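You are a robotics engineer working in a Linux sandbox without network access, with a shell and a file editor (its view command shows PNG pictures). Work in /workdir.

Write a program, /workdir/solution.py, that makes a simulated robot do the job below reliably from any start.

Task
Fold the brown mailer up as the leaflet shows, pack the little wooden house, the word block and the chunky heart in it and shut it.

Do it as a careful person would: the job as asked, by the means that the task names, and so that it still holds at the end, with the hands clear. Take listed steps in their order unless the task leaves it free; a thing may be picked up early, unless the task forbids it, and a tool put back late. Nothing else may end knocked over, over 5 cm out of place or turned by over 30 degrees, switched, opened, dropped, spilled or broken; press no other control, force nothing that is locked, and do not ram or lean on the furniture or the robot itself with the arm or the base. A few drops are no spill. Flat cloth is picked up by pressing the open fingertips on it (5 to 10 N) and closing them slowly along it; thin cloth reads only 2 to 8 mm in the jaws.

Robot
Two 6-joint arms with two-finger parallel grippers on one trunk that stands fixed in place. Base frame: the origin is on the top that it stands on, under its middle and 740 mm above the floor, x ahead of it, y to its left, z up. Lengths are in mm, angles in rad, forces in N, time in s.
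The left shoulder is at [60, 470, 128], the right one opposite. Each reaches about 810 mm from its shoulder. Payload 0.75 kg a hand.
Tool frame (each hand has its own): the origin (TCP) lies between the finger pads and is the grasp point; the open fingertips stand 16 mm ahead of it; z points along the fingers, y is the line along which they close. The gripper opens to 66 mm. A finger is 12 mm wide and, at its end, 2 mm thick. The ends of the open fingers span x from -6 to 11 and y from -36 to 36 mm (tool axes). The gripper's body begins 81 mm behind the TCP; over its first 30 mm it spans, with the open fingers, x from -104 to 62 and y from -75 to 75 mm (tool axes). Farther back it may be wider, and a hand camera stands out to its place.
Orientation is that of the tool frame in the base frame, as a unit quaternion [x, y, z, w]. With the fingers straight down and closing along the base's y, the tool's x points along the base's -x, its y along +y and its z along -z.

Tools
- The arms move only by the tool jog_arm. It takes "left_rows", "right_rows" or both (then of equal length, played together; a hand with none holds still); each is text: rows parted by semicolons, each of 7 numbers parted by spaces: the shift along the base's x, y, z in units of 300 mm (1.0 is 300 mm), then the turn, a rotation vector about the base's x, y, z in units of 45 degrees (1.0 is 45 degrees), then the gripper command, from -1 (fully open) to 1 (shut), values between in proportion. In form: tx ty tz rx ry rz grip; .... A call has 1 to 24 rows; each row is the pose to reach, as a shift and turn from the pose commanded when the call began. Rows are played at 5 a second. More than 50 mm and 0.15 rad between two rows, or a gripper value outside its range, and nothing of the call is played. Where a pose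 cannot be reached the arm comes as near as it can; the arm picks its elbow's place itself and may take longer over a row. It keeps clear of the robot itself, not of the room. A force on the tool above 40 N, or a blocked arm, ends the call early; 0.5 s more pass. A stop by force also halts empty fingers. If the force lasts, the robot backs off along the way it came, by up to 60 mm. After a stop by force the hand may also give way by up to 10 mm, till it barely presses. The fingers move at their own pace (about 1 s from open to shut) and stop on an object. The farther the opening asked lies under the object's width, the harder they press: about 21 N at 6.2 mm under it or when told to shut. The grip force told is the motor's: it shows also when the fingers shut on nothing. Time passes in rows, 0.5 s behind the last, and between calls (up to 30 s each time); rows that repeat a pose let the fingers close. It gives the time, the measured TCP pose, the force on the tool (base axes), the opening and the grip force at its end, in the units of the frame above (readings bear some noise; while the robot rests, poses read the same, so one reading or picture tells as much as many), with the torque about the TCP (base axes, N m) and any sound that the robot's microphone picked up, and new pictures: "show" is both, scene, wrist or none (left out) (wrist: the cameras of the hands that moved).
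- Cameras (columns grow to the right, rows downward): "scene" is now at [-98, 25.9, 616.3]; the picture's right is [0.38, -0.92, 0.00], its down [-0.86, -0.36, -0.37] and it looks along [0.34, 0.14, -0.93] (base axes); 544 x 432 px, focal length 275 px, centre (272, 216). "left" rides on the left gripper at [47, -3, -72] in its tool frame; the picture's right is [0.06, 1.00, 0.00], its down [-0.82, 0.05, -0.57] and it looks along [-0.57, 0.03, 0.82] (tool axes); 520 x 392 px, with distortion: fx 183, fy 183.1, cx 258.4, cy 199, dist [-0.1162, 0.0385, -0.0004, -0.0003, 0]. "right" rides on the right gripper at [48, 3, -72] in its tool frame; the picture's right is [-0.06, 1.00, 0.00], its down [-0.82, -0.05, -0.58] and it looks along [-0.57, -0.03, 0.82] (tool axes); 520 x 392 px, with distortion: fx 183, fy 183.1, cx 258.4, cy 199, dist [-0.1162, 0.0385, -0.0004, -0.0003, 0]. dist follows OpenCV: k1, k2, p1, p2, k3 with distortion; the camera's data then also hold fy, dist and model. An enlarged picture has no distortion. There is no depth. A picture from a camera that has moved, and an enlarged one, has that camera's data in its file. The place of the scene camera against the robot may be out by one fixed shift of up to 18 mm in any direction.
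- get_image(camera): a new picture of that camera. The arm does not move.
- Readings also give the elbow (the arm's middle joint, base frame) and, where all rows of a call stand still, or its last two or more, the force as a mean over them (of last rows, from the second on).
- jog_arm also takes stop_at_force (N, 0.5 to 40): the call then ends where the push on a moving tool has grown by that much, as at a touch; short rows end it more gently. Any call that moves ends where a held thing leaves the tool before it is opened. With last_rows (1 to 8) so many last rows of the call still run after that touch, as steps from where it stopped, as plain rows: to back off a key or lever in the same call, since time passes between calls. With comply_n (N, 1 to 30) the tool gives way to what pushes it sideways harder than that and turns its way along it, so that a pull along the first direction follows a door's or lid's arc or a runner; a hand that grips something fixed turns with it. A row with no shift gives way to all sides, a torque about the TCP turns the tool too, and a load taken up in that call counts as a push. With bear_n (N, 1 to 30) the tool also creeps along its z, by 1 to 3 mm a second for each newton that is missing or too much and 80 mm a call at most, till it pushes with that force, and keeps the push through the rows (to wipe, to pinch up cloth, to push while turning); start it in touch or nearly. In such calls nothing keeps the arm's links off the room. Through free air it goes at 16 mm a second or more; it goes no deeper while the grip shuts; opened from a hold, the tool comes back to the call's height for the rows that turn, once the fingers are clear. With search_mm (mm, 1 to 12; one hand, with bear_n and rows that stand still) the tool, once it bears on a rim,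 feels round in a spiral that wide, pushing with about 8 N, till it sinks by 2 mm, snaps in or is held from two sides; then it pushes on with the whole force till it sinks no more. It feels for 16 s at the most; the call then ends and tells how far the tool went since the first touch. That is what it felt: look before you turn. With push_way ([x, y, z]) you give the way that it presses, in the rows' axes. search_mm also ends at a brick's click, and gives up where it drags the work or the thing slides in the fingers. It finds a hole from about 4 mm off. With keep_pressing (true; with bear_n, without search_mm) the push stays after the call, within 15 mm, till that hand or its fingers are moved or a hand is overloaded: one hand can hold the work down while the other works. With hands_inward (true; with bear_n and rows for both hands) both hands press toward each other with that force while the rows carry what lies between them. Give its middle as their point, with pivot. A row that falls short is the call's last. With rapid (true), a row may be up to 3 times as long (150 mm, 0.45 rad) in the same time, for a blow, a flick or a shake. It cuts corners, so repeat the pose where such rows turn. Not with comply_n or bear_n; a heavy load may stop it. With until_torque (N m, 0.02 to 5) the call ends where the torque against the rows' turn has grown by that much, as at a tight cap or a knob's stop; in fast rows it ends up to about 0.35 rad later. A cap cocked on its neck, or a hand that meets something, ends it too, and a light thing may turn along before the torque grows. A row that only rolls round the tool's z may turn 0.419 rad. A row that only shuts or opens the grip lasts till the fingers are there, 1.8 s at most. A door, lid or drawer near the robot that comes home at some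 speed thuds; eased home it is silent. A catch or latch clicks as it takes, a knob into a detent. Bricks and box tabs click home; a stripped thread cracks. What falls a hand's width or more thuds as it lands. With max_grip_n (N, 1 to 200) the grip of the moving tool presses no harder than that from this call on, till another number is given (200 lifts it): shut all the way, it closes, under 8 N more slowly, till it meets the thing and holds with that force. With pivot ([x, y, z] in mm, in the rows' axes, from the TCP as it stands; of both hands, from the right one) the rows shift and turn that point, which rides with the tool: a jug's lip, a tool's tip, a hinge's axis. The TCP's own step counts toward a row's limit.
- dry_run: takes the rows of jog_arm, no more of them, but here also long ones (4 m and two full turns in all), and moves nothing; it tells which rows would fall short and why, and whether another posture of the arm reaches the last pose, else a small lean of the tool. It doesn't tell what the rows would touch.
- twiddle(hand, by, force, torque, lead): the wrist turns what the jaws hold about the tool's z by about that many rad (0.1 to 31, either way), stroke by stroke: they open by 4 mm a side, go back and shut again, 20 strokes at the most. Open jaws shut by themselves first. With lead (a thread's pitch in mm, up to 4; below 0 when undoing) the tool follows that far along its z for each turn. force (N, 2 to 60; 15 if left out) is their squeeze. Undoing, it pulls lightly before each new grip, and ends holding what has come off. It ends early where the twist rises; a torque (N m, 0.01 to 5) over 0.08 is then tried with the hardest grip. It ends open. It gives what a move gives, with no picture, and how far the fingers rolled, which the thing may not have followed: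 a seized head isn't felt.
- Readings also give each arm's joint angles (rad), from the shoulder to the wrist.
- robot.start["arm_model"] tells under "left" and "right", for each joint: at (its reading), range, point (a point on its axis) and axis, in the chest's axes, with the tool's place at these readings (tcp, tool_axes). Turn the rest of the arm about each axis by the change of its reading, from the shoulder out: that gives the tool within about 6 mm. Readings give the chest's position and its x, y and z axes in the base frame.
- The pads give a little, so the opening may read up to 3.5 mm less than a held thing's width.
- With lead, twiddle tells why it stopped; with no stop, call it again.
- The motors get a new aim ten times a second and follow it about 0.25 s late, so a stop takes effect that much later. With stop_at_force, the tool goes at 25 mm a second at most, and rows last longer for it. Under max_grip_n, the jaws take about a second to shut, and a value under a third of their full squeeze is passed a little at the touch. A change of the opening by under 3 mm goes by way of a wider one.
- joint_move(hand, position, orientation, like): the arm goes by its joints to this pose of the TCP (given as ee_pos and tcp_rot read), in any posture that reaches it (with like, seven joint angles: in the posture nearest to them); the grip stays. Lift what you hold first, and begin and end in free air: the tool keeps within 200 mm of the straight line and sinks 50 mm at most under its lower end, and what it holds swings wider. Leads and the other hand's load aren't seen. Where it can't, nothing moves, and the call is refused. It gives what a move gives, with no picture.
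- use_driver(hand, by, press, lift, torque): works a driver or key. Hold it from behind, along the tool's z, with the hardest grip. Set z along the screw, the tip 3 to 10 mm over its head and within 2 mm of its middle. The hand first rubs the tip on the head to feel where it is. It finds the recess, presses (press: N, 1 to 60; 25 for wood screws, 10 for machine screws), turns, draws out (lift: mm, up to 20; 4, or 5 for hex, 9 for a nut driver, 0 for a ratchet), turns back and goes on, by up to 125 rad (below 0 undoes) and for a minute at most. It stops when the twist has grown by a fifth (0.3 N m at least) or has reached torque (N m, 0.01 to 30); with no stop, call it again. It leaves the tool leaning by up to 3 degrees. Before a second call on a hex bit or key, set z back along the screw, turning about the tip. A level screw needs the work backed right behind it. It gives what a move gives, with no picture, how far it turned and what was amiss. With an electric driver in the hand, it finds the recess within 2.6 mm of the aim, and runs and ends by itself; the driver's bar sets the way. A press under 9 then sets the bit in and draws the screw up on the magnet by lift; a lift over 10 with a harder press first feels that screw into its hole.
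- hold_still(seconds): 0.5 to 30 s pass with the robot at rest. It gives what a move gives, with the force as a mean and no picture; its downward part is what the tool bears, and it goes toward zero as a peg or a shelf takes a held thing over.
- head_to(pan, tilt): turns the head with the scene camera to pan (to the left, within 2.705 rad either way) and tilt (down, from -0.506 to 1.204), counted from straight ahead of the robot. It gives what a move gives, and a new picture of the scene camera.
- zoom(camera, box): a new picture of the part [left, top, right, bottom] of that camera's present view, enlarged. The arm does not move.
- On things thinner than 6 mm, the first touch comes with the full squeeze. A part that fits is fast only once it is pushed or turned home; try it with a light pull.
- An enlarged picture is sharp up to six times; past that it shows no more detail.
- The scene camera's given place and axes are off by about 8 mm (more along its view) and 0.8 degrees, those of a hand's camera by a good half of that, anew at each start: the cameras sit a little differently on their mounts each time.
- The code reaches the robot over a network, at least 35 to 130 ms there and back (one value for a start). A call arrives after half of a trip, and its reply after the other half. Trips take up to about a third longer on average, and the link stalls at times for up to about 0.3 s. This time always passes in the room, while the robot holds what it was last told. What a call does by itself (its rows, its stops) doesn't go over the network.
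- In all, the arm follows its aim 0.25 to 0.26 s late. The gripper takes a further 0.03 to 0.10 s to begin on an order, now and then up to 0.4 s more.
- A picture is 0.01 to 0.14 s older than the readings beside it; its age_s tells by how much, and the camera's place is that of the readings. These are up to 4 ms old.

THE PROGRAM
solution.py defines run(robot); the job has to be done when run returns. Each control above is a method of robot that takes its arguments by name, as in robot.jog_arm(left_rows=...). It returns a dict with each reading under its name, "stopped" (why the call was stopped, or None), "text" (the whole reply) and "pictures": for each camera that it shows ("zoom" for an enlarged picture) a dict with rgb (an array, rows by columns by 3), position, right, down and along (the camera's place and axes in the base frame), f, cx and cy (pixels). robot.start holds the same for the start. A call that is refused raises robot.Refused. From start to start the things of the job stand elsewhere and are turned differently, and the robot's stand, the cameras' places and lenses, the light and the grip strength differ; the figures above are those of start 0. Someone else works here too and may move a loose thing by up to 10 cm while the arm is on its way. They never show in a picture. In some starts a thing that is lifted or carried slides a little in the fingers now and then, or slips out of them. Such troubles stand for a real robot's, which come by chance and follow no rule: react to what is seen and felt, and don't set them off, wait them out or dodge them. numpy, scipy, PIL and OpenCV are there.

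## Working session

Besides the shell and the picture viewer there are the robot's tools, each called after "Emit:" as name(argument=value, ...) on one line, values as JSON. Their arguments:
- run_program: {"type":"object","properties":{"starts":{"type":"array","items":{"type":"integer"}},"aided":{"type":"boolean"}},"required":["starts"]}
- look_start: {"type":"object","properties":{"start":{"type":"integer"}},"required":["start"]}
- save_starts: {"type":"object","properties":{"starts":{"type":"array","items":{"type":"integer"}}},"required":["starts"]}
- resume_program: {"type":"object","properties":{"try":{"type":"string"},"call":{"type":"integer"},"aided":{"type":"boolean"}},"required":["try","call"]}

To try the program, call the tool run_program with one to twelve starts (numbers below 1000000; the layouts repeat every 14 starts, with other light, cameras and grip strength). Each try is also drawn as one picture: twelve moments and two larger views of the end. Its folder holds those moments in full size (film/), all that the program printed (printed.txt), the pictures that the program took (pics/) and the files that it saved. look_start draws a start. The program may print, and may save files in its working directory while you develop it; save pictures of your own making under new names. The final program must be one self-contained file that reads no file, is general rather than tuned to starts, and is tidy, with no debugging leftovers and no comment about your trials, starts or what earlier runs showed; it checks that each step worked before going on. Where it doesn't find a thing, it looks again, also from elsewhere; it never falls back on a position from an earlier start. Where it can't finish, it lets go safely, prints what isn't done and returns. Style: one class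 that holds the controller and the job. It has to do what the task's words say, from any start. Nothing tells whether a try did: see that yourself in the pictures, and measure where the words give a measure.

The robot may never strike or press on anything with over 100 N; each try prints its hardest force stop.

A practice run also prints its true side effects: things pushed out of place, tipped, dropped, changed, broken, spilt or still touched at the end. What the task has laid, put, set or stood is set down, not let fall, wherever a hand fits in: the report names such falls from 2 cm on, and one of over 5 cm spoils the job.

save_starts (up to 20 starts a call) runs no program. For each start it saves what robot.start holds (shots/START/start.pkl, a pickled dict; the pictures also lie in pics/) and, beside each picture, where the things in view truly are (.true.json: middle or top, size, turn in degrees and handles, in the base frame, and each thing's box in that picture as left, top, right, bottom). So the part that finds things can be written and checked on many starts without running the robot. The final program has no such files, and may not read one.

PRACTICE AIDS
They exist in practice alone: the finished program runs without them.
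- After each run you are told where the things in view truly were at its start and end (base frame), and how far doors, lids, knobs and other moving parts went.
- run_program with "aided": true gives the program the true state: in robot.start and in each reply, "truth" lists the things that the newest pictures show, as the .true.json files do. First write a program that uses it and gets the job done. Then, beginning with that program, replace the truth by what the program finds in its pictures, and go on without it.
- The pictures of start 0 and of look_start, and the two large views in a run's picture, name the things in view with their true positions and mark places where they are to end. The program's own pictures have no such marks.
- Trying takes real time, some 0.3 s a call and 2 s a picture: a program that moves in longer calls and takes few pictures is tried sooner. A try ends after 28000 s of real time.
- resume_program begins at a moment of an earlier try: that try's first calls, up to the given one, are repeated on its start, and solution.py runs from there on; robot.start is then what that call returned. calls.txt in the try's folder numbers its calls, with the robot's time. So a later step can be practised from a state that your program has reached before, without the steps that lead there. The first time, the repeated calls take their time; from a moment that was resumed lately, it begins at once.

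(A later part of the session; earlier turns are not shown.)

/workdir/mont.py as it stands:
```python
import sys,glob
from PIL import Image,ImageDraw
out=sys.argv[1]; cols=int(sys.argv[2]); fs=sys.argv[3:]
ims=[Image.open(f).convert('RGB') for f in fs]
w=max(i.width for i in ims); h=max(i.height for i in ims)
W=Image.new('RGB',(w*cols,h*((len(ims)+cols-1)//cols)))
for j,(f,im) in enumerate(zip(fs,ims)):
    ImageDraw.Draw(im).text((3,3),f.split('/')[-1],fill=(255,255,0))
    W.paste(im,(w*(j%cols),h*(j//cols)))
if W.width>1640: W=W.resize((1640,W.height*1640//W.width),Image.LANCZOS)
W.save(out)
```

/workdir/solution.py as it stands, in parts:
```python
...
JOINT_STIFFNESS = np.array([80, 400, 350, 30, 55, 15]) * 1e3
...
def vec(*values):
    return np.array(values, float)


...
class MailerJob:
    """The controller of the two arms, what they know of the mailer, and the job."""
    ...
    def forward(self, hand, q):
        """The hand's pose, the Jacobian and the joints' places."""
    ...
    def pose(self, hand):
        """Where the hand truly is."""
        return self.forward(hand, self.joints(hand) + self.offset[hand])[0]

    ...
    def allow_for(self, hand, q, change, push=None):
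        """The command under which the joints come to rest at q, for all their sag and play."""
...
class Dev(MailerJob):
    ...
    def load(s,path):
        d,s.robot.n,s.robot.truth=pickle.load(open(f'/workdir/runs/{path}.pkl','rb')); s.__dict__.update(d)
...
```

```bash
cd /workdir; ls runs/058_start1/pics | tail -12; grep -n "raise_back" -A6 runs/055_start0/log.txt runs/055_start4/log.txt runs/058_start7/log.txt runs/058_start3/log.txt runs/058_start12/log.txt runs/058_start13/log.txt | cut -c1-220
```

```text
158_zoom.json
158_zoom.png
172_zoom.json
172_zoom.png
173_zoom.json
173_zoom.png
174_zoom.json
174_zoom.png
175_zoom.json
175_zoom.png
176_zoom.json
176_zoom.png
runs/055_start0/log.txt:14:raise_back right #169 t=472 real=324
runs/055_start0/log.txt-15-   #198 dwell: moved [-8.9 -6.3] -0.1 BW=98 e+b=10 w+=-14
runs/055_start0/log.txt-16-  #212 SEEN 0.91 3s [211. -11.] -91 BW=52 e+b=7 e-b=3 w+=5 w-=3 | ERR [0. 0.] 0 w+=5
runs/055_start0/log.txt-17-bend_back right #212 t=610 real=435
runs/055_start0/log.txt-18-   #230 dwell: moved [ 0.5 -3. ] -1.7 BW=140 e+b=-9 e-b=-8 w-=-4
runs/055_start0/log.txt-19-  #246 SEEN 0.94 8s [191. -14.] -82 BW=82 e+b=-1 e-b=-0 w+=0 w-=-2 | ERR [1. 0.] -0 
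runs/055_start0/log.txt-20-move_mailer right #246 t=723 real=534
--
runs/055_start4/log.txt:11:raise_back right #145 t=404 real=282
runs/055_start4/log.txt-12-   #177 dwell: moved [-11.4  -4. ] -1.0 BW=102 FW=78 e+b=10 lid=-5
runs/055_start4/log.txt-13-  #190 SEEN 0.94 3s [211. -31.] -90 BW=54 FW=77 e+b=8 tuck=2 w+=3 | ERR [-0. -0.] -0 
runs/055_start4/log.txt-14-bend_back right #190 t=544 real=392
runs/055_start4/log.txt-15-   #207 dwell: moved [-0. -6.] -2.7 BW=140 FW=78 e+b=-7 e-b=-7 w-=-4
runs/055_start4/log.txt-16-  #223 SEEN 0.93 8s [189. -34.] -83 BW=81 e+b=-1 w-=-3 | ERR [0. 0.] -0 
runs/055_start4/log.txt-17-move_mailer right #223 t=658 real=491
--
runs/058_start7/log.txt:30:raise_back right #196 t=368 real=302
runs/058_start7/log.txt-31-   #225 dwell: moved [-9.  -4.8] -2.5 BW=102 e+b=10 e+f=-33 e-f=-14 lid=-3
runs/058_start7/log.txt-32-  #235 SEEN 0.79 5s [209. -22.] -94 BW=55 FW=77 e+b=7 e-b=7 i-=7 tuck=2 w-=3 | ERR [ 0. -0.] -0 e+f=34 e-b=6
runs/058_start7/log.txt-33-bend_front right #235 t=455 real=374
runs/058_start7/log.txt-34-   #250 dwell: moved [-2.   0.6] 0.3 BW=54 FW=159 e+f=-76 e-f=-73
runs/058_start7/log.txt-35-  #262 SEEN 0.72 4s [209. -19.] -93 FW=94 e-f=-9 | ERR [-0. -0.] 0 e+f=47 e-b=5 w-=4
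runs/058_start7/log.txt-36-bend_back right #262 t=528 real=429
--
runs/058_start3/log.txt:53:raise_back right #256 t=448 real=372
runs/058_start3/log.txt-54-   #282 dwell: moved [-16.1  -4.5] -0.9 BW=100 FW=82 e+b=10 lid=-5
runs/058_start3/log.txt-55-  #292 SEEN 0.88 2s [195. -41.] -91 BW=54 FW=81 e+b=9 e-b=7 tuck=2 | ERR [ 0. -0.] -1 e+f=37
runs/058_start3/log.txt-56-bend_front right #292 t=532 real=438
runs/058_start3/log.txt-57-   #308 dwell: moved [-1.6 -1. ] 0.3 BW=53 FW=158 e+f=-73 e-f=-70
runs/058_start3/log.txt-58-  #318 SEEN 0.81 2s [194. -38.] -90 FW=94 | ERR [ 0. -0.] -1 e+f=36 tuck=4
runs/058_start3/log.txt-59-bend_back right #318 t=593 real=485
--
runs/058_start12/log.txt:18:raise_back right #137 t=254 real=211
runs/058_start12/log.txt-19-   >> 161 stopped in row 4 (left hand): the force on the tool passed its limit at 42 N (the readings are from after the stop); the commanded pose is now the mea
runs/058_start12/log.txt-20-   FAILED 161 stopped in row 4 (left hand): the force on the tool passed its limit at 42 N (the readings are from 
runs/058_start12/log.txt-21-   #162 failed: moved [-1.8  0.8] 1.0 tilt8 FW=92 e+b=12 o-=4
runs/058_start12/log.txt-22-    r tip [ 51.8 101.9  38.6] err [0. 0. 0.] F [ 2.1 -0.4 -0.1] w 66.0 q [ 34  16 135 -74 -50 118]
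runs/058_start12/log.txt-23-    l tip [-5.3 -6.5 19.6] err [0. 0. 0.] F [2.3 0.2 7.4] w 0.0 q [ 75  25 100  -3  22 -83]
runs/058_start12/log.txt-24-   >> 169 heard: thud
--
runs/058_start13/log.txt:11:raise_back right #116 t=202 real=167
runs/058_start13/log.txt-12-   >> 142 stopped in row 4 (left hand): the force on the tool passed its limit at 44 N (the readings are from after the stop); the commanded pose is now the mea
runs/058_start13/log.txt-13-   FAILED 142 stopped in row 4 (left hand): the force on the tool passed its limit at 44 N (the readings are from 
runs/058_start13/log.txt-14-   #143 failed: moved [-3.4  2.6] -0.3 tilt7 e+b=8 o-=7
runs/058_start13/log.txt-15-    r tip [50.4 98.7 38.4] err [0. 0. 0.] F [ 1.5 -0.7 -1. ] w 66.1 q [ 45   6 152 -33 -41 106]
runs/058_start13/log.txt-16-    l tip [-8.9 -0.5 20.3] err [0. 0. 0.] F [-1.6 -1.8  2.7] w 0.2 q [  71   26   99   25   27 -125]
runs/058_start13/log.txt-17-   >> 150 heard: thud, thud
```

```bash
cd /workdir; ls runs/058_start1/pics | tr '\n' ' '; python3 - <<'E'
import cv2
a=cv2.imread('runs/058_start1/pics/158_zoom.png'); print(a.shape)
cv2.imwrite('v/a.png',cv2.resize(a,None,fx=1.8,fy=1.8,interpolation=cv2.INTER_CUBIC))
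E
```

```text
000_left.json 000_left.png 000_right.json 000_right.png 000_scene.json 000_scene.png 005_scene.json 005_scene.png 006_zoom.json 006_zoom.png 009_left.json 009_left.png 013_left.json 013_left.png 017_left.json 017_left.png 021_left.json 021_left.png 025_left.json 025_left.png 031_right.json 031_right.png 035_right.json 035_right.png 038_right.json 038_right.png 042_right.json 042_right.png 046_right.json 046_right.png 050_right.json 050_right.png 053_right.json 053_right.png 057_right.json 057_right.png 060_scene.json 060_scene.png 078_zoom.json 078_zoom.png 088_zoom.json 088_zoom.png 105_zoom.json 105_zoom.png 114_zoom.json 114_zoom.png 129_zoom.json 129_zoom.png 158_zoom.json 158_zoom.png 172_zoom.json 172_zoom.png 173_zoom.json 173_zoom.png 174_zoom.json 174_zoom.png 175_zoom.json 175_zoom.png 176_zoom.json 176_zoom.png (432, 544, 3)
```

View /workdir/v/a.png

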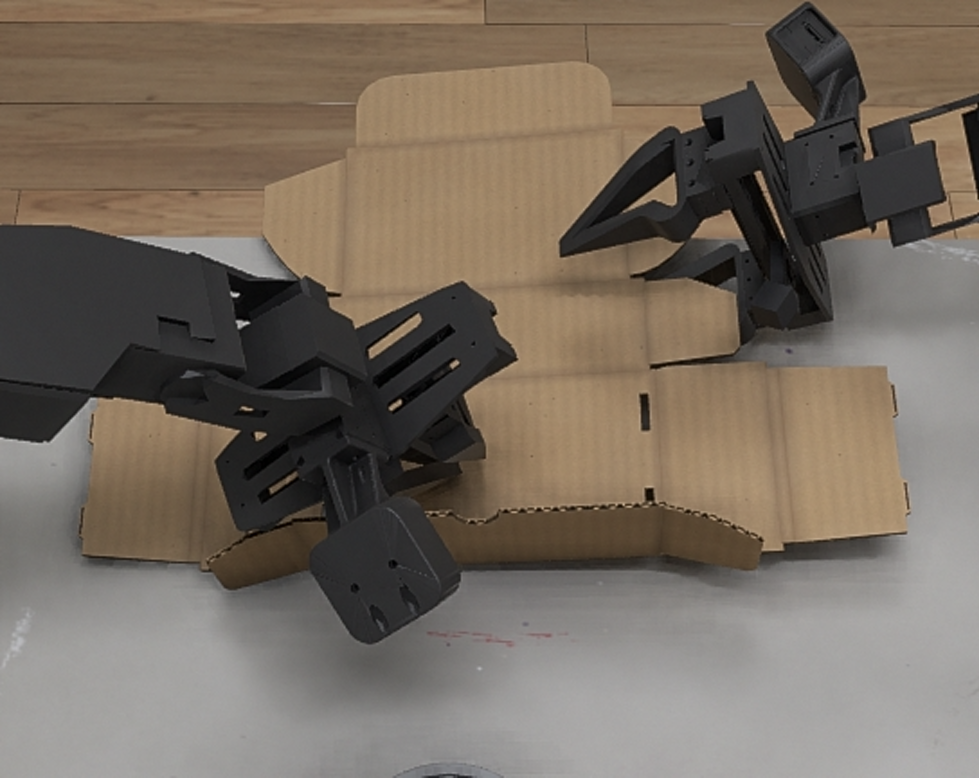

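```bash
cd /workdir; echo "=== 7"; cut -c1-200 runs/058_start7/log.txt | grep -v "^    [lr] tip" | sed 's/(the readings.*//' | grep -v FAILED
```

```text
=== 7
adjust 15 0.44
gauge [2.5 1.  0. ] 0.4
scoop_front right #54 t=84 real=64
   #70 dwell: moved [3.  5.1] -1.6 FW=4
  #78 SEEN 0.92 1s [ 132. -139.] 77 FW=4 | ERR [-0. -0.] 0 
scoop_front right #78 t=130 real=102
   #91 dwell: moved [ 3.1 -5.4] -0.3 tilt2 FW=44
  #99 SEEN 0.89 1s [ 143. -135.] 77 FW=41 e-f=-4 | ERR [-0. -0.] 0 FW=21 e-f=-5
bend_front right #99 t=169 real=132
   #112 dwell: moved [2.8 0.2] -0.2 
  #120 SEEN 0.91 2s [ 143. -131.] 77 FW=20 e-f=1 | ERR [-0. -0.] 0 
bend_front right #120 t=216 real=172
   >> 131 stopped in row 3 (right hand): the force on the tool passed its limit at 41 N 
   #132 failed: moved [0.6 0.2] -0.4 FW=140 e+f=-11 e-f=-11
  #141 SEEN 0.86 1s [ 138. -129.] 76 FW=77 e+f=-1 | ERR [-0.  0.] 0 
move_mailer right #141 t=257 real=211
  #155 SEEN 0.93 1s [180. -22.] -176 FW=77 e+f=-8 | ERR [-0. -1.] -0 
move_mailer left #155 t=286 real=233
  #167 SEEN 0.92 3s [205. -27.] -91 FW=79 e+f=-2 | ERR [-0. -1.] -0 e+f=49
bend_front left #167 t=312 real=253
   >> 184 stopped in row 4 (left hand): the force on the tool passed its limit at 40 N 
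   #185 failed: moved [3.3 6.1] -0.4 FW=143 e-f=-19
  #196 SEEN 0.90 1s [213. -31.] -92 FW=82 e-f=-4 | ERR [-0. -0.] 0 e+f=47
raise_back right #196 t=368 real=302
   #225 dwell: moved [-9.  -4.8] -2.5 BW=102 e+b=10 e+f=-33 e-f=-14 lid=-3
  #235 SEEN 0.79 5s [209. -22.] -94 BW=55 FW=77 e+b=7 e-b=7 i-=7 tuck=2 w-=3 | ERR [ 0. -0.] -0 e+f=34 e-b=6
bend_front right #235 t=455 real=374
   #250 dwell: moved [-2.   0.6] 0.3 BW=54 FW=159 e+f=-76 e-f=-73
  #262 SEEN 0.72 4s [209. -19.] -93 FW=94 e-f=-9 | ERR [-0. -0.] 0 e+f=47 e-b=5 w-=4
bend_back right #262 t=528 real=429
   #279 dwell: moved [ -5.8 -61.3] -25.1 BW=93 FW=95 e-f=-41
  #292 SEEN 0.77 13s [147.  -9.] -118 BW=56 e-b=3 tuck=2 | ERR [-0. -1.] 0 e-f=31
move_mailer right #292 t=596 real=496
   unreachable right [(9, 47), (9, 47), (9, 18), (np.float64(8.3), 27)]
   #293 failed: moved [-0.9 -0. ] -0.2 
  #294 SEEN 0.76 4s [147.  -9.] -118 FW=94 | ERR [-0. -1.] 0 e-f=32
move_mailer left #294 t=596 real=501
  #305 SEEN 0.74 4s [207. -29.] -91 FW=90 tuck=4 | ERR [-0. -0.] 0 e+f=47
bend_back right #305 t=628 real=517
   #324 dwell: moved [ 0.6 -0.7] -0.5 BW=154 FW=87 e+b=-52 e-b=-52 lid=-6
  #335 SEEN 0.74 5s [205. -27.] -91 BW=91 FW=85 e+b=-1 e-b=-3 tuck=1 | ERR [ 1. -0.] -0 e+b=25 e+f=47 e-b=23
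fold_back_ear left #335 t=700 real=570
   tight left 0.6/1
   #350 dwell: moved [ 0.9 -2.9] 0.3 BW=85 FW=87 e-b=145 lid=4
  #363 SEEN 0.77 5s [203. -28.] -90 BW=86 e-b=86 e-f=-14 | ERR [ 0. -0.] 0 e+b=24 e+f=47
fold_back_ear right #363 t=770 real=635
   tight right 0.7/1
   #378 dwell: moved [-1.5  0.4] 0.5 BW=87 FW=87 e+b=139 e-b=86
  #390 SEEN 0.84 2s [203. -26.] -90 e+b=82 | ERR [ 1. -1.] -0 e+f=47
fold_front_ear left #390 t=840 real=689
   #408 dwell: moved [-0.3 -1.9] -0.0 BW=87 FW=88 e-b=86
  #418 SEEN 0.83 2s [201. -27.] -90 e-f=90 | ERR [-0. -0.] -0 e+f=47
fold_front_ear right #418 t=900 real=733
   #433 dwell: moved [-1.2  0.9] -0.4 BW=87 FW=88 e-b=86
  #443 SEEN 0.83 2s [202. -26.] -90 e+f=89 | ERR [ 1. -0.] 0 e+f=140
raise_side left #443 t=953 real=773
   #463 dwell: moved [ 0.7 -2. ] -0.5 BW=87 FW=91 e-b=89 i-=10 o-=90 t-=75
  #475 SEEN 0.84 2s [200. -28.] -90 FW=89 i-=27 o-=47 t-=26 | ERR [ 0. -0.] 0 e+f=141 i-=26 t-=-17 t-:43
lock_side left #475 t=1026 real=829
   >> 491 stopped in row 3 (left hand): the held thing left the tool; the commanded pose is now the measured one
   >> 493 stopped in row 3 (left hand): the held thing left the tool; the commanded pose is now the measured one
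  #509 SEEN 0.87 5s [201. -29.] -90 FW=80 e-b=93 e-f=84 i-=90 o-=89 t-=90 | ERR [ 0. -1.] -0 e+f=142 t-:78
seat_side left #509 t=1102 real=889
   >> 513 heard: click, click
   #516 dwell: moved [-1.3 -0.9] -0.2 BW=87 FW=82 e-b=89 e-f=-56 i-=98 o-=89
   #519 dwell: moved [-2.3 -1.5] -0.4 tilt2 BW=87 FW=84 e-b=89 e-f=-58 i-=85 o-=89 t-=95
  #525 SEEN 0.81 2s [200. -25.] -91 e-b=96 o-=89 | ERR [ 0. -1.] -0 e+f=142 e-b=7 t-:95
raise_side right #525 t=1130 real=908
   #547 dwell: moved [0.1 0. ] -0.2 FW=90 e+b=90 e-f=-68 i+=10 i-=85 o+=90 o-=89 t+=74
  #559 SEEN 0.83 7s [204. -23.] -92 FW=89 e+f=79 e-b=91 e-f=98 i+=15 o+=51 t+=28 | ERR [ 1. -1.] 1 e+f=130 t+:42
lock_side right #559 t=1202 real=970
   >> 585 stopped in row 1 (right hand): the held thing left the tool; the commanded pose is now the measured one
   >> 586 heard: click, click
  #603 SEEN 0.83 2s [206. -22.] -92 i+=89 o+=89 t+=90 | ERR [ 0. -1.] 0 e+b=-6 e+f=148 t+:83
seat_side right #603 t=1294 real=1042
   #609 dwell: moved [-1.  -0.7] -0.2 BW=87 FW=89 i+=91 t+=88
   #612 dwell: moved [-0.5 -0.9] 0.2 tilt1 BW=87 FW=89 i+=85 t+=95
  #618 SEEN 0.83 2s [206. -24.] -92 o+=89 | ERR [ 0. -1.] -0 e+b=-6 e+f=148 t+:95
  #619 SEEN 0.83 2s [206. -24.] -92  | ERR [ 0. -1.] -0 e+b=-6 e+f=148
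pack chunky heart #620 t=1318 real=1061
   locate heart 150 [154. 295.  21.] -150 err [-4. -4.  0.] tilt0
   locate heart 110 [156. 298.  21.] -150 err [-1. -1.  0.] tilt0
   locate heart 16 [197. 126.  83.] 84 err [-2.  0. -4.] tilt1
  #643 SEEN 0.84 1s [207. -26.] -92  | ERR [ 1. -0.] -0 e+b=-6 e+f=148
   locate heart 75 [  0. -12.  19.] 86 err [-2. -1.  0.] tilt0
pack little wooden house #644 t=1360 real=1090
   locate house 150 [ 81. 266.  21.] -164 err [-2. -1.  0.] tilt0
   locate house 110 [ 81. 268.  21.] -164 err [-2.  0.  0.] tilt0
   locate house 16 [225. 123.  85.] 88 err [ 1. -0.  2.] tilt1
  #671 SEEN 0.83 1s [204. -22.] -95  | ERR [ 1. -1.] 0 e+b=-6 e+f=149
   locate heart 75 [12. -9. 19.] 82 err [-3. -1.  0.] tilt0
   locate house 75 [-47.  13.  19.] 86 err [ 0. -0.  0.] tilt0
pack word block #672 t=1406 real=1122
   locate block 150 [  7. 233.  21.] 18 err [-1. -4.  0.] tilt0
   locate block 110 [  7. 237.  21.] 18 err [-1. -0.  0.] tilt0
   locate block 16 [227. 125.  84.] -96 err [-0. -0.  3.] tilt1
  #695 SEEN 0.83 1s [201. -26.] -93  | ERR [ 1. -1.] 0 e+b=-6 e+f=149
   locate heart 75 [ 3. -9. 19.] 82 err [-2. -0.  0.] tilt0
   locate house 75 [-46.  13.  19.] 88 err [ 1. -0.  0.] tilt0
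   locate block 75 [52. 10. 19.] -94 err [-2.  1.  0.] tilt0
crease_tuck right #696 t=1450 real=1155
   #712 dwell: moved [-2.1  0.4] 0.8 BW=87 e-f=-67 i-=85 lid=3 tuck=108
  #726 SEEN 0.81 3s [202. -24.] -92 e-b=97 lid=1 tuck=63 | ERR [ 1. -1.] 0 e+b=-6 e+f=148 e-b=8
fold_wing right #726 t=1512 real=1220
   #751 dwell: moved [-2.2 -1.8] -0.1 tilt2 i-=84 lid=-2 w+=151
  #768 SEEN 0.83 2s [202. -21.] -92 BW=90 w+=88 | ERR [ 1. -0.] 0 e+b=-6 e+f=148
fold_wing left #768 t=1581 real=1287
   #793 dwell: moved [ 0.5 -0.9] -0.2 tilt1 i-=84 lid=-3 w-=156
  #810 SEEN 0.84 2s [202. -22.] -93 BW=93 w-=92 | ERR [ 0. -1.] 0 e+b=-6 e+f=148
tuck_in right #810 t=1649 real=1353
  #847 SEEN 0.75 8s [200. -21.] -93 lid=76 tuck=113 | ERR [ 1. -1.] 0 e+b=-6 e+f=148 e-b=10
press_lid right #847 t=1701 real=1410
   #853 dwell: moved [-0.  -0.8] -0.4 BW=91 FW=88 e-f=-67 i-=84 lid=91 tuck=88
  #858 SEEN 0.79 7s [200. -23.] -93 e+b=102 e+f=98 e-b=107 e-f=99 lid=91 tuck=84 w+=68 w-=74 | ERR [ 1. -1.] 0 e+b=13 e+f=167 e-b=17 w+=-21
end #858 t=1732 real=1437
```

```bash
cd /workdir; echo "=== 3"; cut -c1-200 runs/058_start3/log.txt | grep -v "^    [lr] tip" | sed 's/(the readings.*//' | grep -v FAILED | awk 'NR<4 || NR>20'
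```

```text
=== 3
adjust 15 0.42
gauge [-4.6 -2.   0. ] 0.0
scoop_front right #54 t=80 real=62
   #161 failed: moved [ 2.9 -6.8] -1.9 tilt2 FW=13
  #171 SEEN 0.91 2s [ 195. -107.] 100 FW=4 | ERR [ 0. -0.] -0 
scoop_front left #171 t=286 real=241
   >> 183 stopped in row 13 (left hand): the force on the tool passed its limit at 40 N 
   #184 failed: moved [ 0.6 -2. ] 1.4 tilt2 FW=13
  #194 SEEN 0.92 1s [ 197. -107.] 101 FW=4 | ERR [ 0. -0.] -0 
scoop_front right #194 t=323 real=273
   #211 dwell: moved [ 2.3 -7.1] 0.4 tilt1 FW=43
  #219 SEEN 0.92 1s [ 207. -101.] 101 FW=20 | ERR [ 0. -0.] -0 
bend_front right #219 t=368 real=310
   #235 dwell: moved [2.7 3.8] -1.3 FW=146 e+f=-26 e-f=-26
  #243 SEEN 0.92 1s [203. -98.] 99 FW=87 e+f=-12 e-f=-11 | ERR [ 0. -0.] -0 
move_mailer right #243 t=419 real=351
  #256 SEEN 0.93 1s [198. -57.] -89 FW=86 w+=0 | ERR [ 0. -0.] -0 e+f=36
raise_back right #256 t=448 real=372
   #282 dwell: moved [-16.1  -4.5] -0.9 BW=100 FW=82 e+b=10 lid=-5
  #292 SEEN 0.88 2s [195. -41.] -91 BW=54 FW=81 e+b=9 e-b=7 tuck=2 | ERR [ 0. -0.] -1 e+f=37
bend_front right #292 t=532 real=438
   #308 dwell: moved [-1.6 -1. ] 0.3 BW=53 FW=158 e+f=-73 e-f=-70
  #318 SEEN 0.81 2s [194. -38.] -90 FW=94 | ERR [ 0. -0.] -1 e+f=36 tuck=4
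bend_back right #318 t=593 real=485
   #340 dwell: moved [-2.9 -2.8] -0.4 BW=151 FW=94 e+b=-40 e-b=-40 e-f=-39 lid=-3
  #351 SEEN 0.78 5s [191. -34.] -91 BW=90 e+b=-3 e-b=-4 | ERR [ 1. -1.] -0 e+b=16 e+f=35
fold_back_ear left #351 t=663 real=539
   tight left 0.6/4
   #369 dwell: moved [-0.8 -2.4] 0.0 BW=86 FW=94 e-b=145 e-f=-39
  #381 SEEN 0.81 2s [189. -33.] -91 BW=86 e-b=86 | ERR [ 1. -0.] -0 e+b=16 e+f=34
move_mailer right #381 t=735 real=591
  #395 SEEN 0.79 4s [198. -54.] -89 FW=92 | ERR [ 0. -0.] -0 e+b=16 e+f=34
fold_back_ear right #395 t=760 real=613
   tight right 0.8/4
   #412 dwell: moved [-2.7 -2.6] -0.2 BW=88 FW=93 e+b=142 e-b=86
  #425 SEEN 0.83 2s [195. -52.] -90 e+b=83 e+f=-19 e-f=-3 | ERR [ 1. -1.] 0 e+f=30
fold_front_ear left #425 t=831 real=672
   #443 dwell: moved [ 0.1 -0.5] 0.2 BW=87 e-b=86 e-f=-39
  #453 SEEN 0.86 2s [195. -52.] -90 FW=87 e-f=85 | ERR [ 1. -0.] 0 e+f=28
fold_front_ear right #453 t=893 real=718
   #471 dwell: moved [-1.4 -2.3] -0.1 BW=87 e-b=86 e-f=-39
  #481 SEEN 0.87 2s [194. -51.] -90 e+f=86 | ERR [ 0. -0.] -1 e+f=136
raise_side left #481 t=951 real=762
   #501 dwell: moved [ 0.1 -0.6] -0.0 BW=86 FW=91 e-b=89 e-f=-69 i-=10 o-=89 t-=73
  #513 SEEN 0.84 2s [194. -52.] -91 FW=90 i-=21 o-=50 t-=27 | ERR [ 0. -0.] -1 e+f=136 i-=19
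move_mailer right #513 t=1025 real=817
  #524 SEEN 0.86 2s [198. -19.] -90 FW=91 i-=14 | ERR [ 1. -1.] -0 e+f=135
lock_side left #524 t=1048 real=831
   >> 541 stopped in row 3 (left hand): the held thing left the tool; the commanded pose is now the measured one
  #558 SEEN 0.85 6s [198. -18.] -90 FW=80 e+f=90 e-f=98 i-=90 o-=89 t-=89 | ERR [ 2. -0.] 0 e+f=139 t-:79
seat_side left #558 t=1120 real=890
   >> 561 heard: click, click
   #564 dwell: moved [-0.7 -1.4] 0.2 BW=86 FW=82 e-f=-54 i-=97 o-=89 t-=82
   #567 dwell: moved [-2.2 -2.4] 0.0 tilt2 BW=86 FW=83 e-f=-56 i-=85 o-=89 t-=95
  #573 SEEN 0.86 2s [196. -14.] -91 o-=89 | ERR [ 1. -1.] -0 e+f=141 t-:95
raise_side right #573 t=1147 real=908
   #593 dwell: moved [-2.3 -2.3] -0.0 FW=90 e+b=90 e-f=-68 i+=10 i-=85 o+=90 t+=70
  #605 SEEN 0.84 2s [195. -12.] -91 FW=89 i+=16 o+=52 t+=24 | ERR [ 1. -1.] -0 e+f=139 t+=-16 t+:40
lock_side right #605 t=1215 real=964
   >> 622 stopped in row 3 (right hand): the held thing left the tool; the commanded pose is now the measured one
   >> 624 stopped in row 3 (right hand): the held thing left the tool; the commanded pose is now the measured one
  #640 SEEN 0.86 2s [194. -11.] -92 i+=89 o+=88 t+=90 | ERR [ 1. -1.] -0 e+b=-6 e+f=160 t+:77
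seat_side right #640 t=1292 real=1027
   >> 646 heard: click, click
   #649 dwell: moved [-0.6 -1.3] 0.3 BW=86 FW=90 i+=98 t+=82
   #652 dwell: moved [ 0.2 -1.2] 0.3 tilt2 BW=86 FW=90 i+=85 t+=95
  #658 SEEN 0.83 2s [194. -15.] -92 o+=89 | ERR [ 1. -1.] 0 e+b=-6 e+f=159 t+:95
  #659 SEEN 0.85 2s [194. -15.] -92  | ERR [ 1. -1.] 0 e+b=-5 e+f=159
pack chunky heart #660 t=1323 real=1051
   locate heart 150 [186. 276.  21.] 176 err [ 1. -2.  0.] tilt0
   locate heart 110 [188. 277.  21.] 174 err [ 3. -1.  0.] tilt0
   locate heart 16 [186. 135.  85.] -92 err [ 1. -2. -2.] tilt1
  #686 SEEN 0.85 1s [194. -15.] -92  | ERR [ 1. -1.] -0 e+b=-5
   locate heart 75 [  1. -13.  19.] -90 err [-1. -1.  0.] tilt0
pack little wooden house #687 t=1376 real=1085
   locate house 150 [109. 298.  21.] 158 err [2. 0. 0.] tilt0
   locate house 110 [109. 299.  21.] 160 err [2. 1. 0.] tilt0
   locate house 16 None  
  #709 SEEN 0.85 1s [193.  -9.] -94  | ERR [ 1. -1.] -0 e+b=-5
   locate heart 75 [ 11. -12.  19.] -94 err [-0. -1.  0.] tilt0
   locate house 75 [-45.  13.  19.] 86 err [ 2. -1.  0.] tilt0
pack word block #710 t=1416 real=1114
   #711 failed: moved [-0.8 -1.2] 0.1 
  #712 SEEN 0.86 1s [192.  -9.] -94  | ERR [ 1. -1.] -0 e+b=-5
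   locate heart 75 [ 11. -12.  19.] -94 err [-0. -1.  0.] tilt0
   locate house 75 [-45.  13.  19.] 88 err [ 2. -1.  0.] tilt0
pack chunky heart #713 t=1416 real=1116
   locate heart 150 None  
   locate heart 150 [180. -19.  19.] -94 err [-1. -1.  0.] tilt0
   locate heart 110 [181. -19.  19.] -94 err [ 1. -1.  0.] tilt0
   locate heart 16 [ 170. -158.   84.] -88 err [-0.  0. -1.] tilt0
  #736 SEEN 0.86 1s [192.  -9.] -94  | ERR [ 1. -1.] -0 e+b=-5
   locate heart 75 [  1. -14.  19.] -88 err [-1. -1.  0.] tilt0
   locate house 75 [-45.  13.  19.] 88 err [ 2. -1.  0.] tilt0
pack word block #737 t=1460 real=1147
   locate block 150 [ 31. 315.  21.] -20 err [ 0. -3.  0.] tilt0
   locate block 110 [ 31. 318.  21.] -20 err [1. 0. 0.] tilt0
   locate block 16 [213. 139.  83.] -94 err [ 1. -1.  0.] tilt1
  #761 SEEN 0.85 1s [191. -14.] -91  | ERR [ 1. -1.] -0 e+b=-4
   locate heart 75 [-12. -13.  19.] -86 err [-2. -0.  0.] tilt0
   locate house 75 [-45.  14.  19.] 90 err [ 1. -1.  0.] tilt0
   locate block 75 [45. 13. 19.] -92 err [-1. -1.  0.] tilt0
crease_tuck right #762 t=1505 real=1178
   #780 dwell: moved [-1.9 -0.6] 1.3 BW=86 e-f=-68 lid=4 tuck=108
  #796 SEEN 0.87 3s [191. -13.] -91 lid=1 tuck=62 | ERR [ 1. -1.] -0 e+b=-4 e+f=158
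fold_wing right #796 t=1579 real=1248
   #823 dwell: moved [-1.7 -0.7] 0.7 tilt3 lid=-2 tuck=63 w+=152
  #842 SEEN 0.87 2s [191. -11.] -90 w+=89 | ERR [ 1. -1.] -0 e+b=-4
fold_wing left #842 t=1661 real=1320
   #868 dwell: moved [ 0.5 -0.7] 0.2 tilt2 lid=-2 tuck=63 w-=151
  #885 SEEN 0.89 2s [191. -13.] -90 w-=87 | ERR [ 1. -1.] -0 e+b=-4
tuck_in right #885 t=1728 real=1384
   >> 910 stopped in row 3 (right hand): the held thing left the tool; the commanded pose is now the measured one
   #911 failed: moved [-2.9 -1.8] -0.2 BW=91 FW=89 e-f=-68 lid=40 tuck=126
   >> 913 stopped in row 2 (right hand): the held thing left the tool; the commanded pose is now the measured one
  #927 SEEN -1.00 31s [160. -39.] -89 BW=103 FW=70 e+b=91 e+f=97 e-b=116 e-f=123 lid=2 o+=86 o-=92 tuck=104 w-=91 | ERR [12.  1.] -9 e+f=167 lid=-17 o+=-4 tuck=47
end #927 t=1781 real=1461
```

```bash
cd /workdir; grep -n -A9 "^--- 6[4-8] " runs/058_start5/replies.txt | cut -c1-250 | grep "^[0-9]*.---\|left_ft\|left_ee\|left_wrist" ; cat kin.py | head -60; cat > t3.py <<'E'
import pickle,numpy as np
from solution import *
import solution
st=pickle.load(open('shots/0/start.pkl','rb'))
class R: start=st; Refused=Exception
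j=MailerJob(R)
for hand,q,push in (('left',[67,24,105,42,35,11],vec(4.7,-2.8,-13)),('right',[83,22,109,-40,28,-120],vec(4.7,-2.8,-13)),('left',[74,20,109,-9,17,-80],vec(0,0,-13))):
    q=np.radians(q); pose,J,pts=j.forward(hand,q); print(pose[:3,3])
    j.slack[hand]=np.zeros(6); a0=j.allow_for(hand,q,0)
    j.slack[hand]=np.clip(J[:3].T@push/JOINT_STIFFNESS/0.004,-1,1); print(j.slack[hand])
    a=j.allow_for(hand,q,0,push)
    tau=(a-a0)*JOINT_STIFFNESS
    print(tau/1000, np.linalg.solve(J.T,tau), np.linalg.lstsq(J[:3].T,tau,rcond=None)[0])
E
python3 t3.py
```

```text
1095:--- 64 jog_arm {'right_rows': '0.00499 -0.00339 0.00929 0.00165 -0.00802 0.00056 -0.09091'}
1097-left_ee_pos: [178.8, -4.2, 20.6]
1099-left_ft_force: [2.2, -8.1, 12.4]
1100-left_wrist_torque: [-0.13, 0.19, 0.0]
1117:--- 65 jog_arm {'right_rows': '-0.00102 -0.00890 -0.04094 -0.01967 -0.00322 0.00010 -0.09091;-0.00195 -0.00933 -0.05295 -0.01988 -0.00263 -0.00179 -0.09091;-0.00410 -0.01060 -0.06417 -0.02104 0.00047 -0.00201 -0.09091'}
1119-left_ee_pos: [178.8, -4.1, 20.6]
1121-left_ft_force: [1.2, -7.9, 12.9]
1122-left_wrist_torque: [-0.15, 0.18, 0.04]
1139:--- 66 jog_arm {'right_rows': '-0.02648 0.01521 0.01974 0.00889 0.00022 0.01163 -0.09091;-0.03382 0.02055 0.04008 0.01670 -0.00876 0.01123 -0.09091;-0.03870 0.02579 0.05476 0.02290 -0.01562 0.00994 -0.09091'}
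1141-left_ee_pos: [178.8, -4.0, 20.6]
1143-left_ft_force: [0.1, -6.6, 14.0]
1144-left_wrist_torque: [-0.11, 0.15, 0.05]
1161:--- 67 jog_arm {'right_rows': '-0.03178 0.01543 -0.00609 -0.00126 0.02502 0.01720 -0.09091;-0.06378 0.03013 -0.01203 -0.00296 0.04997 0.03434 -0.09091;-0.09599 0.04409 -0.01781 -0.00509 0.07485 0.05140 -0.09091', 'left_rows': '0.02080 -0.00024 0
1163-left_ee_pos: [178.8, -3.9, 20.4]
1165-left_ft_force: [-12.2, 5.8, 18.3]
1166-left_wrist_torque: [-0.11, 0.35, 0.0]
1184:--- 68 jog_arm {'right_rows': '0.00403 0.00609 0.03194 0.01804 -0.00409 -0.00463 -0.09091;0.00972 0.00900 0.05785 0.03092 -0.01362 -0.00713 -0.09091;0.01436 0.01035 0.07468 0.03853 -0.01824 -0.00861 -0.09091;0.01453 0.01071 0.08228 0.03763 -0.02
1186-left_ee_pos: [181.8, -4.2, 21.8]
1188-left_ft_force: [-1.5, 2.9, 0.9]
1189-left_wrist_torque: [-0.06, -0.08, 0.09]
"""Offline reach / clearance tester: runs the whole job without the robot. kin.py LAYOUT..."""
import pickle, json, sys, numpy as np, solution as S
from solution import *
class R:
    start=pickle.load(open('/workdir/shots/2/start.pkl','rb'))
    class Refused(Exception): pass
EDGE={0:320,1:385,2:360,3:295,4:375,5:370,6:335,7:275,8:300,9:385,10:-80,11:340,12:280,13:290}
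class K(MailerJob):
    loud=False
    def __init__(s,lay=2):
        s.q=None; super().__init__(R); s.q=1
        d=json.load(open(f'/workdir/shots/{lay}/pics/000_scene.true.json')); d=d if isinstance(d,list) else d['things']; T={t['name']:t for t in d}
        m=T['brown mailer']; s.place=rigid((*m['centre'][:2],0),UP*np.radians(m['yaw']))
        s.things={k:rigid((*T[k]['centre'][:2],21),UP*np.radians(T[k]['yaw']+(0 if k[0]=='l' else 90))) for k in THINGS}
        s.tray_middle=s.things['little wooden house'][:3,3].copy(); a=unit(s.things['word block'][:2,3]-s.things['chunky heart'][:2,3]); b=a[::-1]*(1,-1)
        s.tray=convex([s.tray_middle[:2]+a*130*i+b*75*k for i in SIDES for k in SIDES]); e=EDGE[lay]
        s.void=convex([(e,-2000),(e,2000),(np.sign(e)*2000,0)]); s.leaflet=np.linalg.inv(s.place@rigid((0,270,0))); s.inside={}
        for h in HANDS: s.park(h)
    def joints(s,h): return s.wanted[h] if s.q else super().joints(h)
    def play(s,aims):
        for h,p in aims.items(): s.aim[h]=p[-1][:6]; s.opening[h]=p[-1][6]
    def swing_to(s,h,q): s.aim[h]=s.wanted[h]=q; s.check(h)
    def send(s,h,q): pass
    def check(s,h):
        l=s.model[h]['range']; q=s.wanted[h]
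        if np.minimum(q-l[:,0],l[:,1]-q).min()<0.05: print(f' !limit {h[0]}',np.degrees(q).round().astype(int).tolist(),end='')
    def move(s,h,*a,**k): super().move(h,*a,**k); s.check(h)
    def dwell(s,*a): pass
    def look(s,*a):
        pass
    def width(s,h): return getattr(s,'w',0)
    def hand_shot(s,h): pass
    def corrected(s,c): pass
    def find_thing(s,n): s.w=2*THINGS[n]['outline'][:,0].max(); return s.things[n]
    def locate(s,c,n,*a,held=False): return None if held else s.things[n]
    def contents(s): return dict(s.inside)
    def pack(s,n,o): super().pack(n,o); s.inside[n]=THINGS[n]['outline']+s.free_slot(n,o)
    def easiest(s,hand,*paths,**k):
        try: p=super().easiest(hand,*paths,**k)
        except Failed:
            print(' UNREACH',hand[0],[(round(float(min(9,s.posture(hand,[x@turn(UP,h) for x in p])[0])),1),round(s.clearance(hand,[x@turn(UP,h) for x in p],k.get('angles')))) for p in paths for h in (0,np.pi)],end=''); raise
        a,b=s.posture(hand,p)[0],s.clearance(hand,p,k.get('angles'),k.get('beside'))
        if a>0.8 or b<6 or s.loud: print(f' [{s.now} {hand[0]} {a:.1f}/{b:.0f}]',end='')
        return p
    def attempt(s,step,*a):
        s.now=step.__name__+':'+a[0][0]
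        try: step(*a)
        except Failed as e:
            print(' FAILED',s.now,end='')
            for h in HANDS: s.park(h)
        if step.__name__=='move_mailer': print(f' ->({s.place[0,3]:.0f},{s.place[1,3]:.0f},{np.degrees(heading(s.place)):.0f})',end='')
if __name__=='__main__':
    for lay in map(int,sys.argv[1:]):
        j=K(lay); print(lay,':',end='')
        try: j.work_through(j.box_steps); j.pack_things(); j.work_through(j.lid_steps)
        except Failed as e: print(' GAVE UP',e,end='')
        print(flush=True)
[175.1 -12.5   6.2]
[-1.  1.  1. -1. -1.  0.]
[-2.2 12.5  5.  -1.  -1.1  0. ] [   6.9   -7.4  -28.8 -822.1  854.2 -290.2] [  6.1  -8.  -27.8]
[184.    5.1   3.3]
[-1.  1.  1.  1.  1. -0.]
[-2.8 13.2  7.6  0.4  1.8 -0. ] [   5.7    2.7  -28.1  -26.2 -870.9 -409.2] [  6.7   2.1 -27.7]
[210.9 -20.2  22.4]
[ 0.   1.   1.   0.8  1.  -0. ]
[ 0.  13.2  7.2  0.2  1.8 -0. ] [   1.9   -5.7  -27.9 -457.5  -38.7  -85.6] [  2.   -6.7 -27.3]
```

```bash
cd /workdir; ls runs/058_start3/film; python3 - <<'E'
import cv2,glob
f=sorted(glob.glob('runs/058_start3/film/*.png')); a=cv2.imread(f[3]); print(a.shape,f)
E
python3 mont.py v/a.png 2 runs/058_start3/film/*0[3-4]*.png runs/058_start3/film/*1[01]*.png
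```

```text
00_0s.png
01_52s.png
02_102s.png
03_163s.png
04_254s.png
05_393s.png
06_639s.png
07_793s.png
08_981s.png
09_1214s.png
10_1504s.png
11_1799s.png
(400, 640, 3) ['runs/058_start3/film/00_0s.png', 'runs/058_start3/film/01_52s.png', 'runs/058_start3/film/02_102s.png', 'runs/058_start3/film/03_163s.png', 'runs/058_start3/film/04_254s.png', 'runs/058_start3/film/05_393s.png', 'runs/058_start3/film/06_639s.png', 'runs/058_start3/film/07_793s.png', 'runs/058_start3/film/08_981s.png', 'runs/058_start3/film/09_1214s.png', 'runs/058_start3/film/10_1504s.png', 'runs/058_start3/film/11_1799s.png']
```

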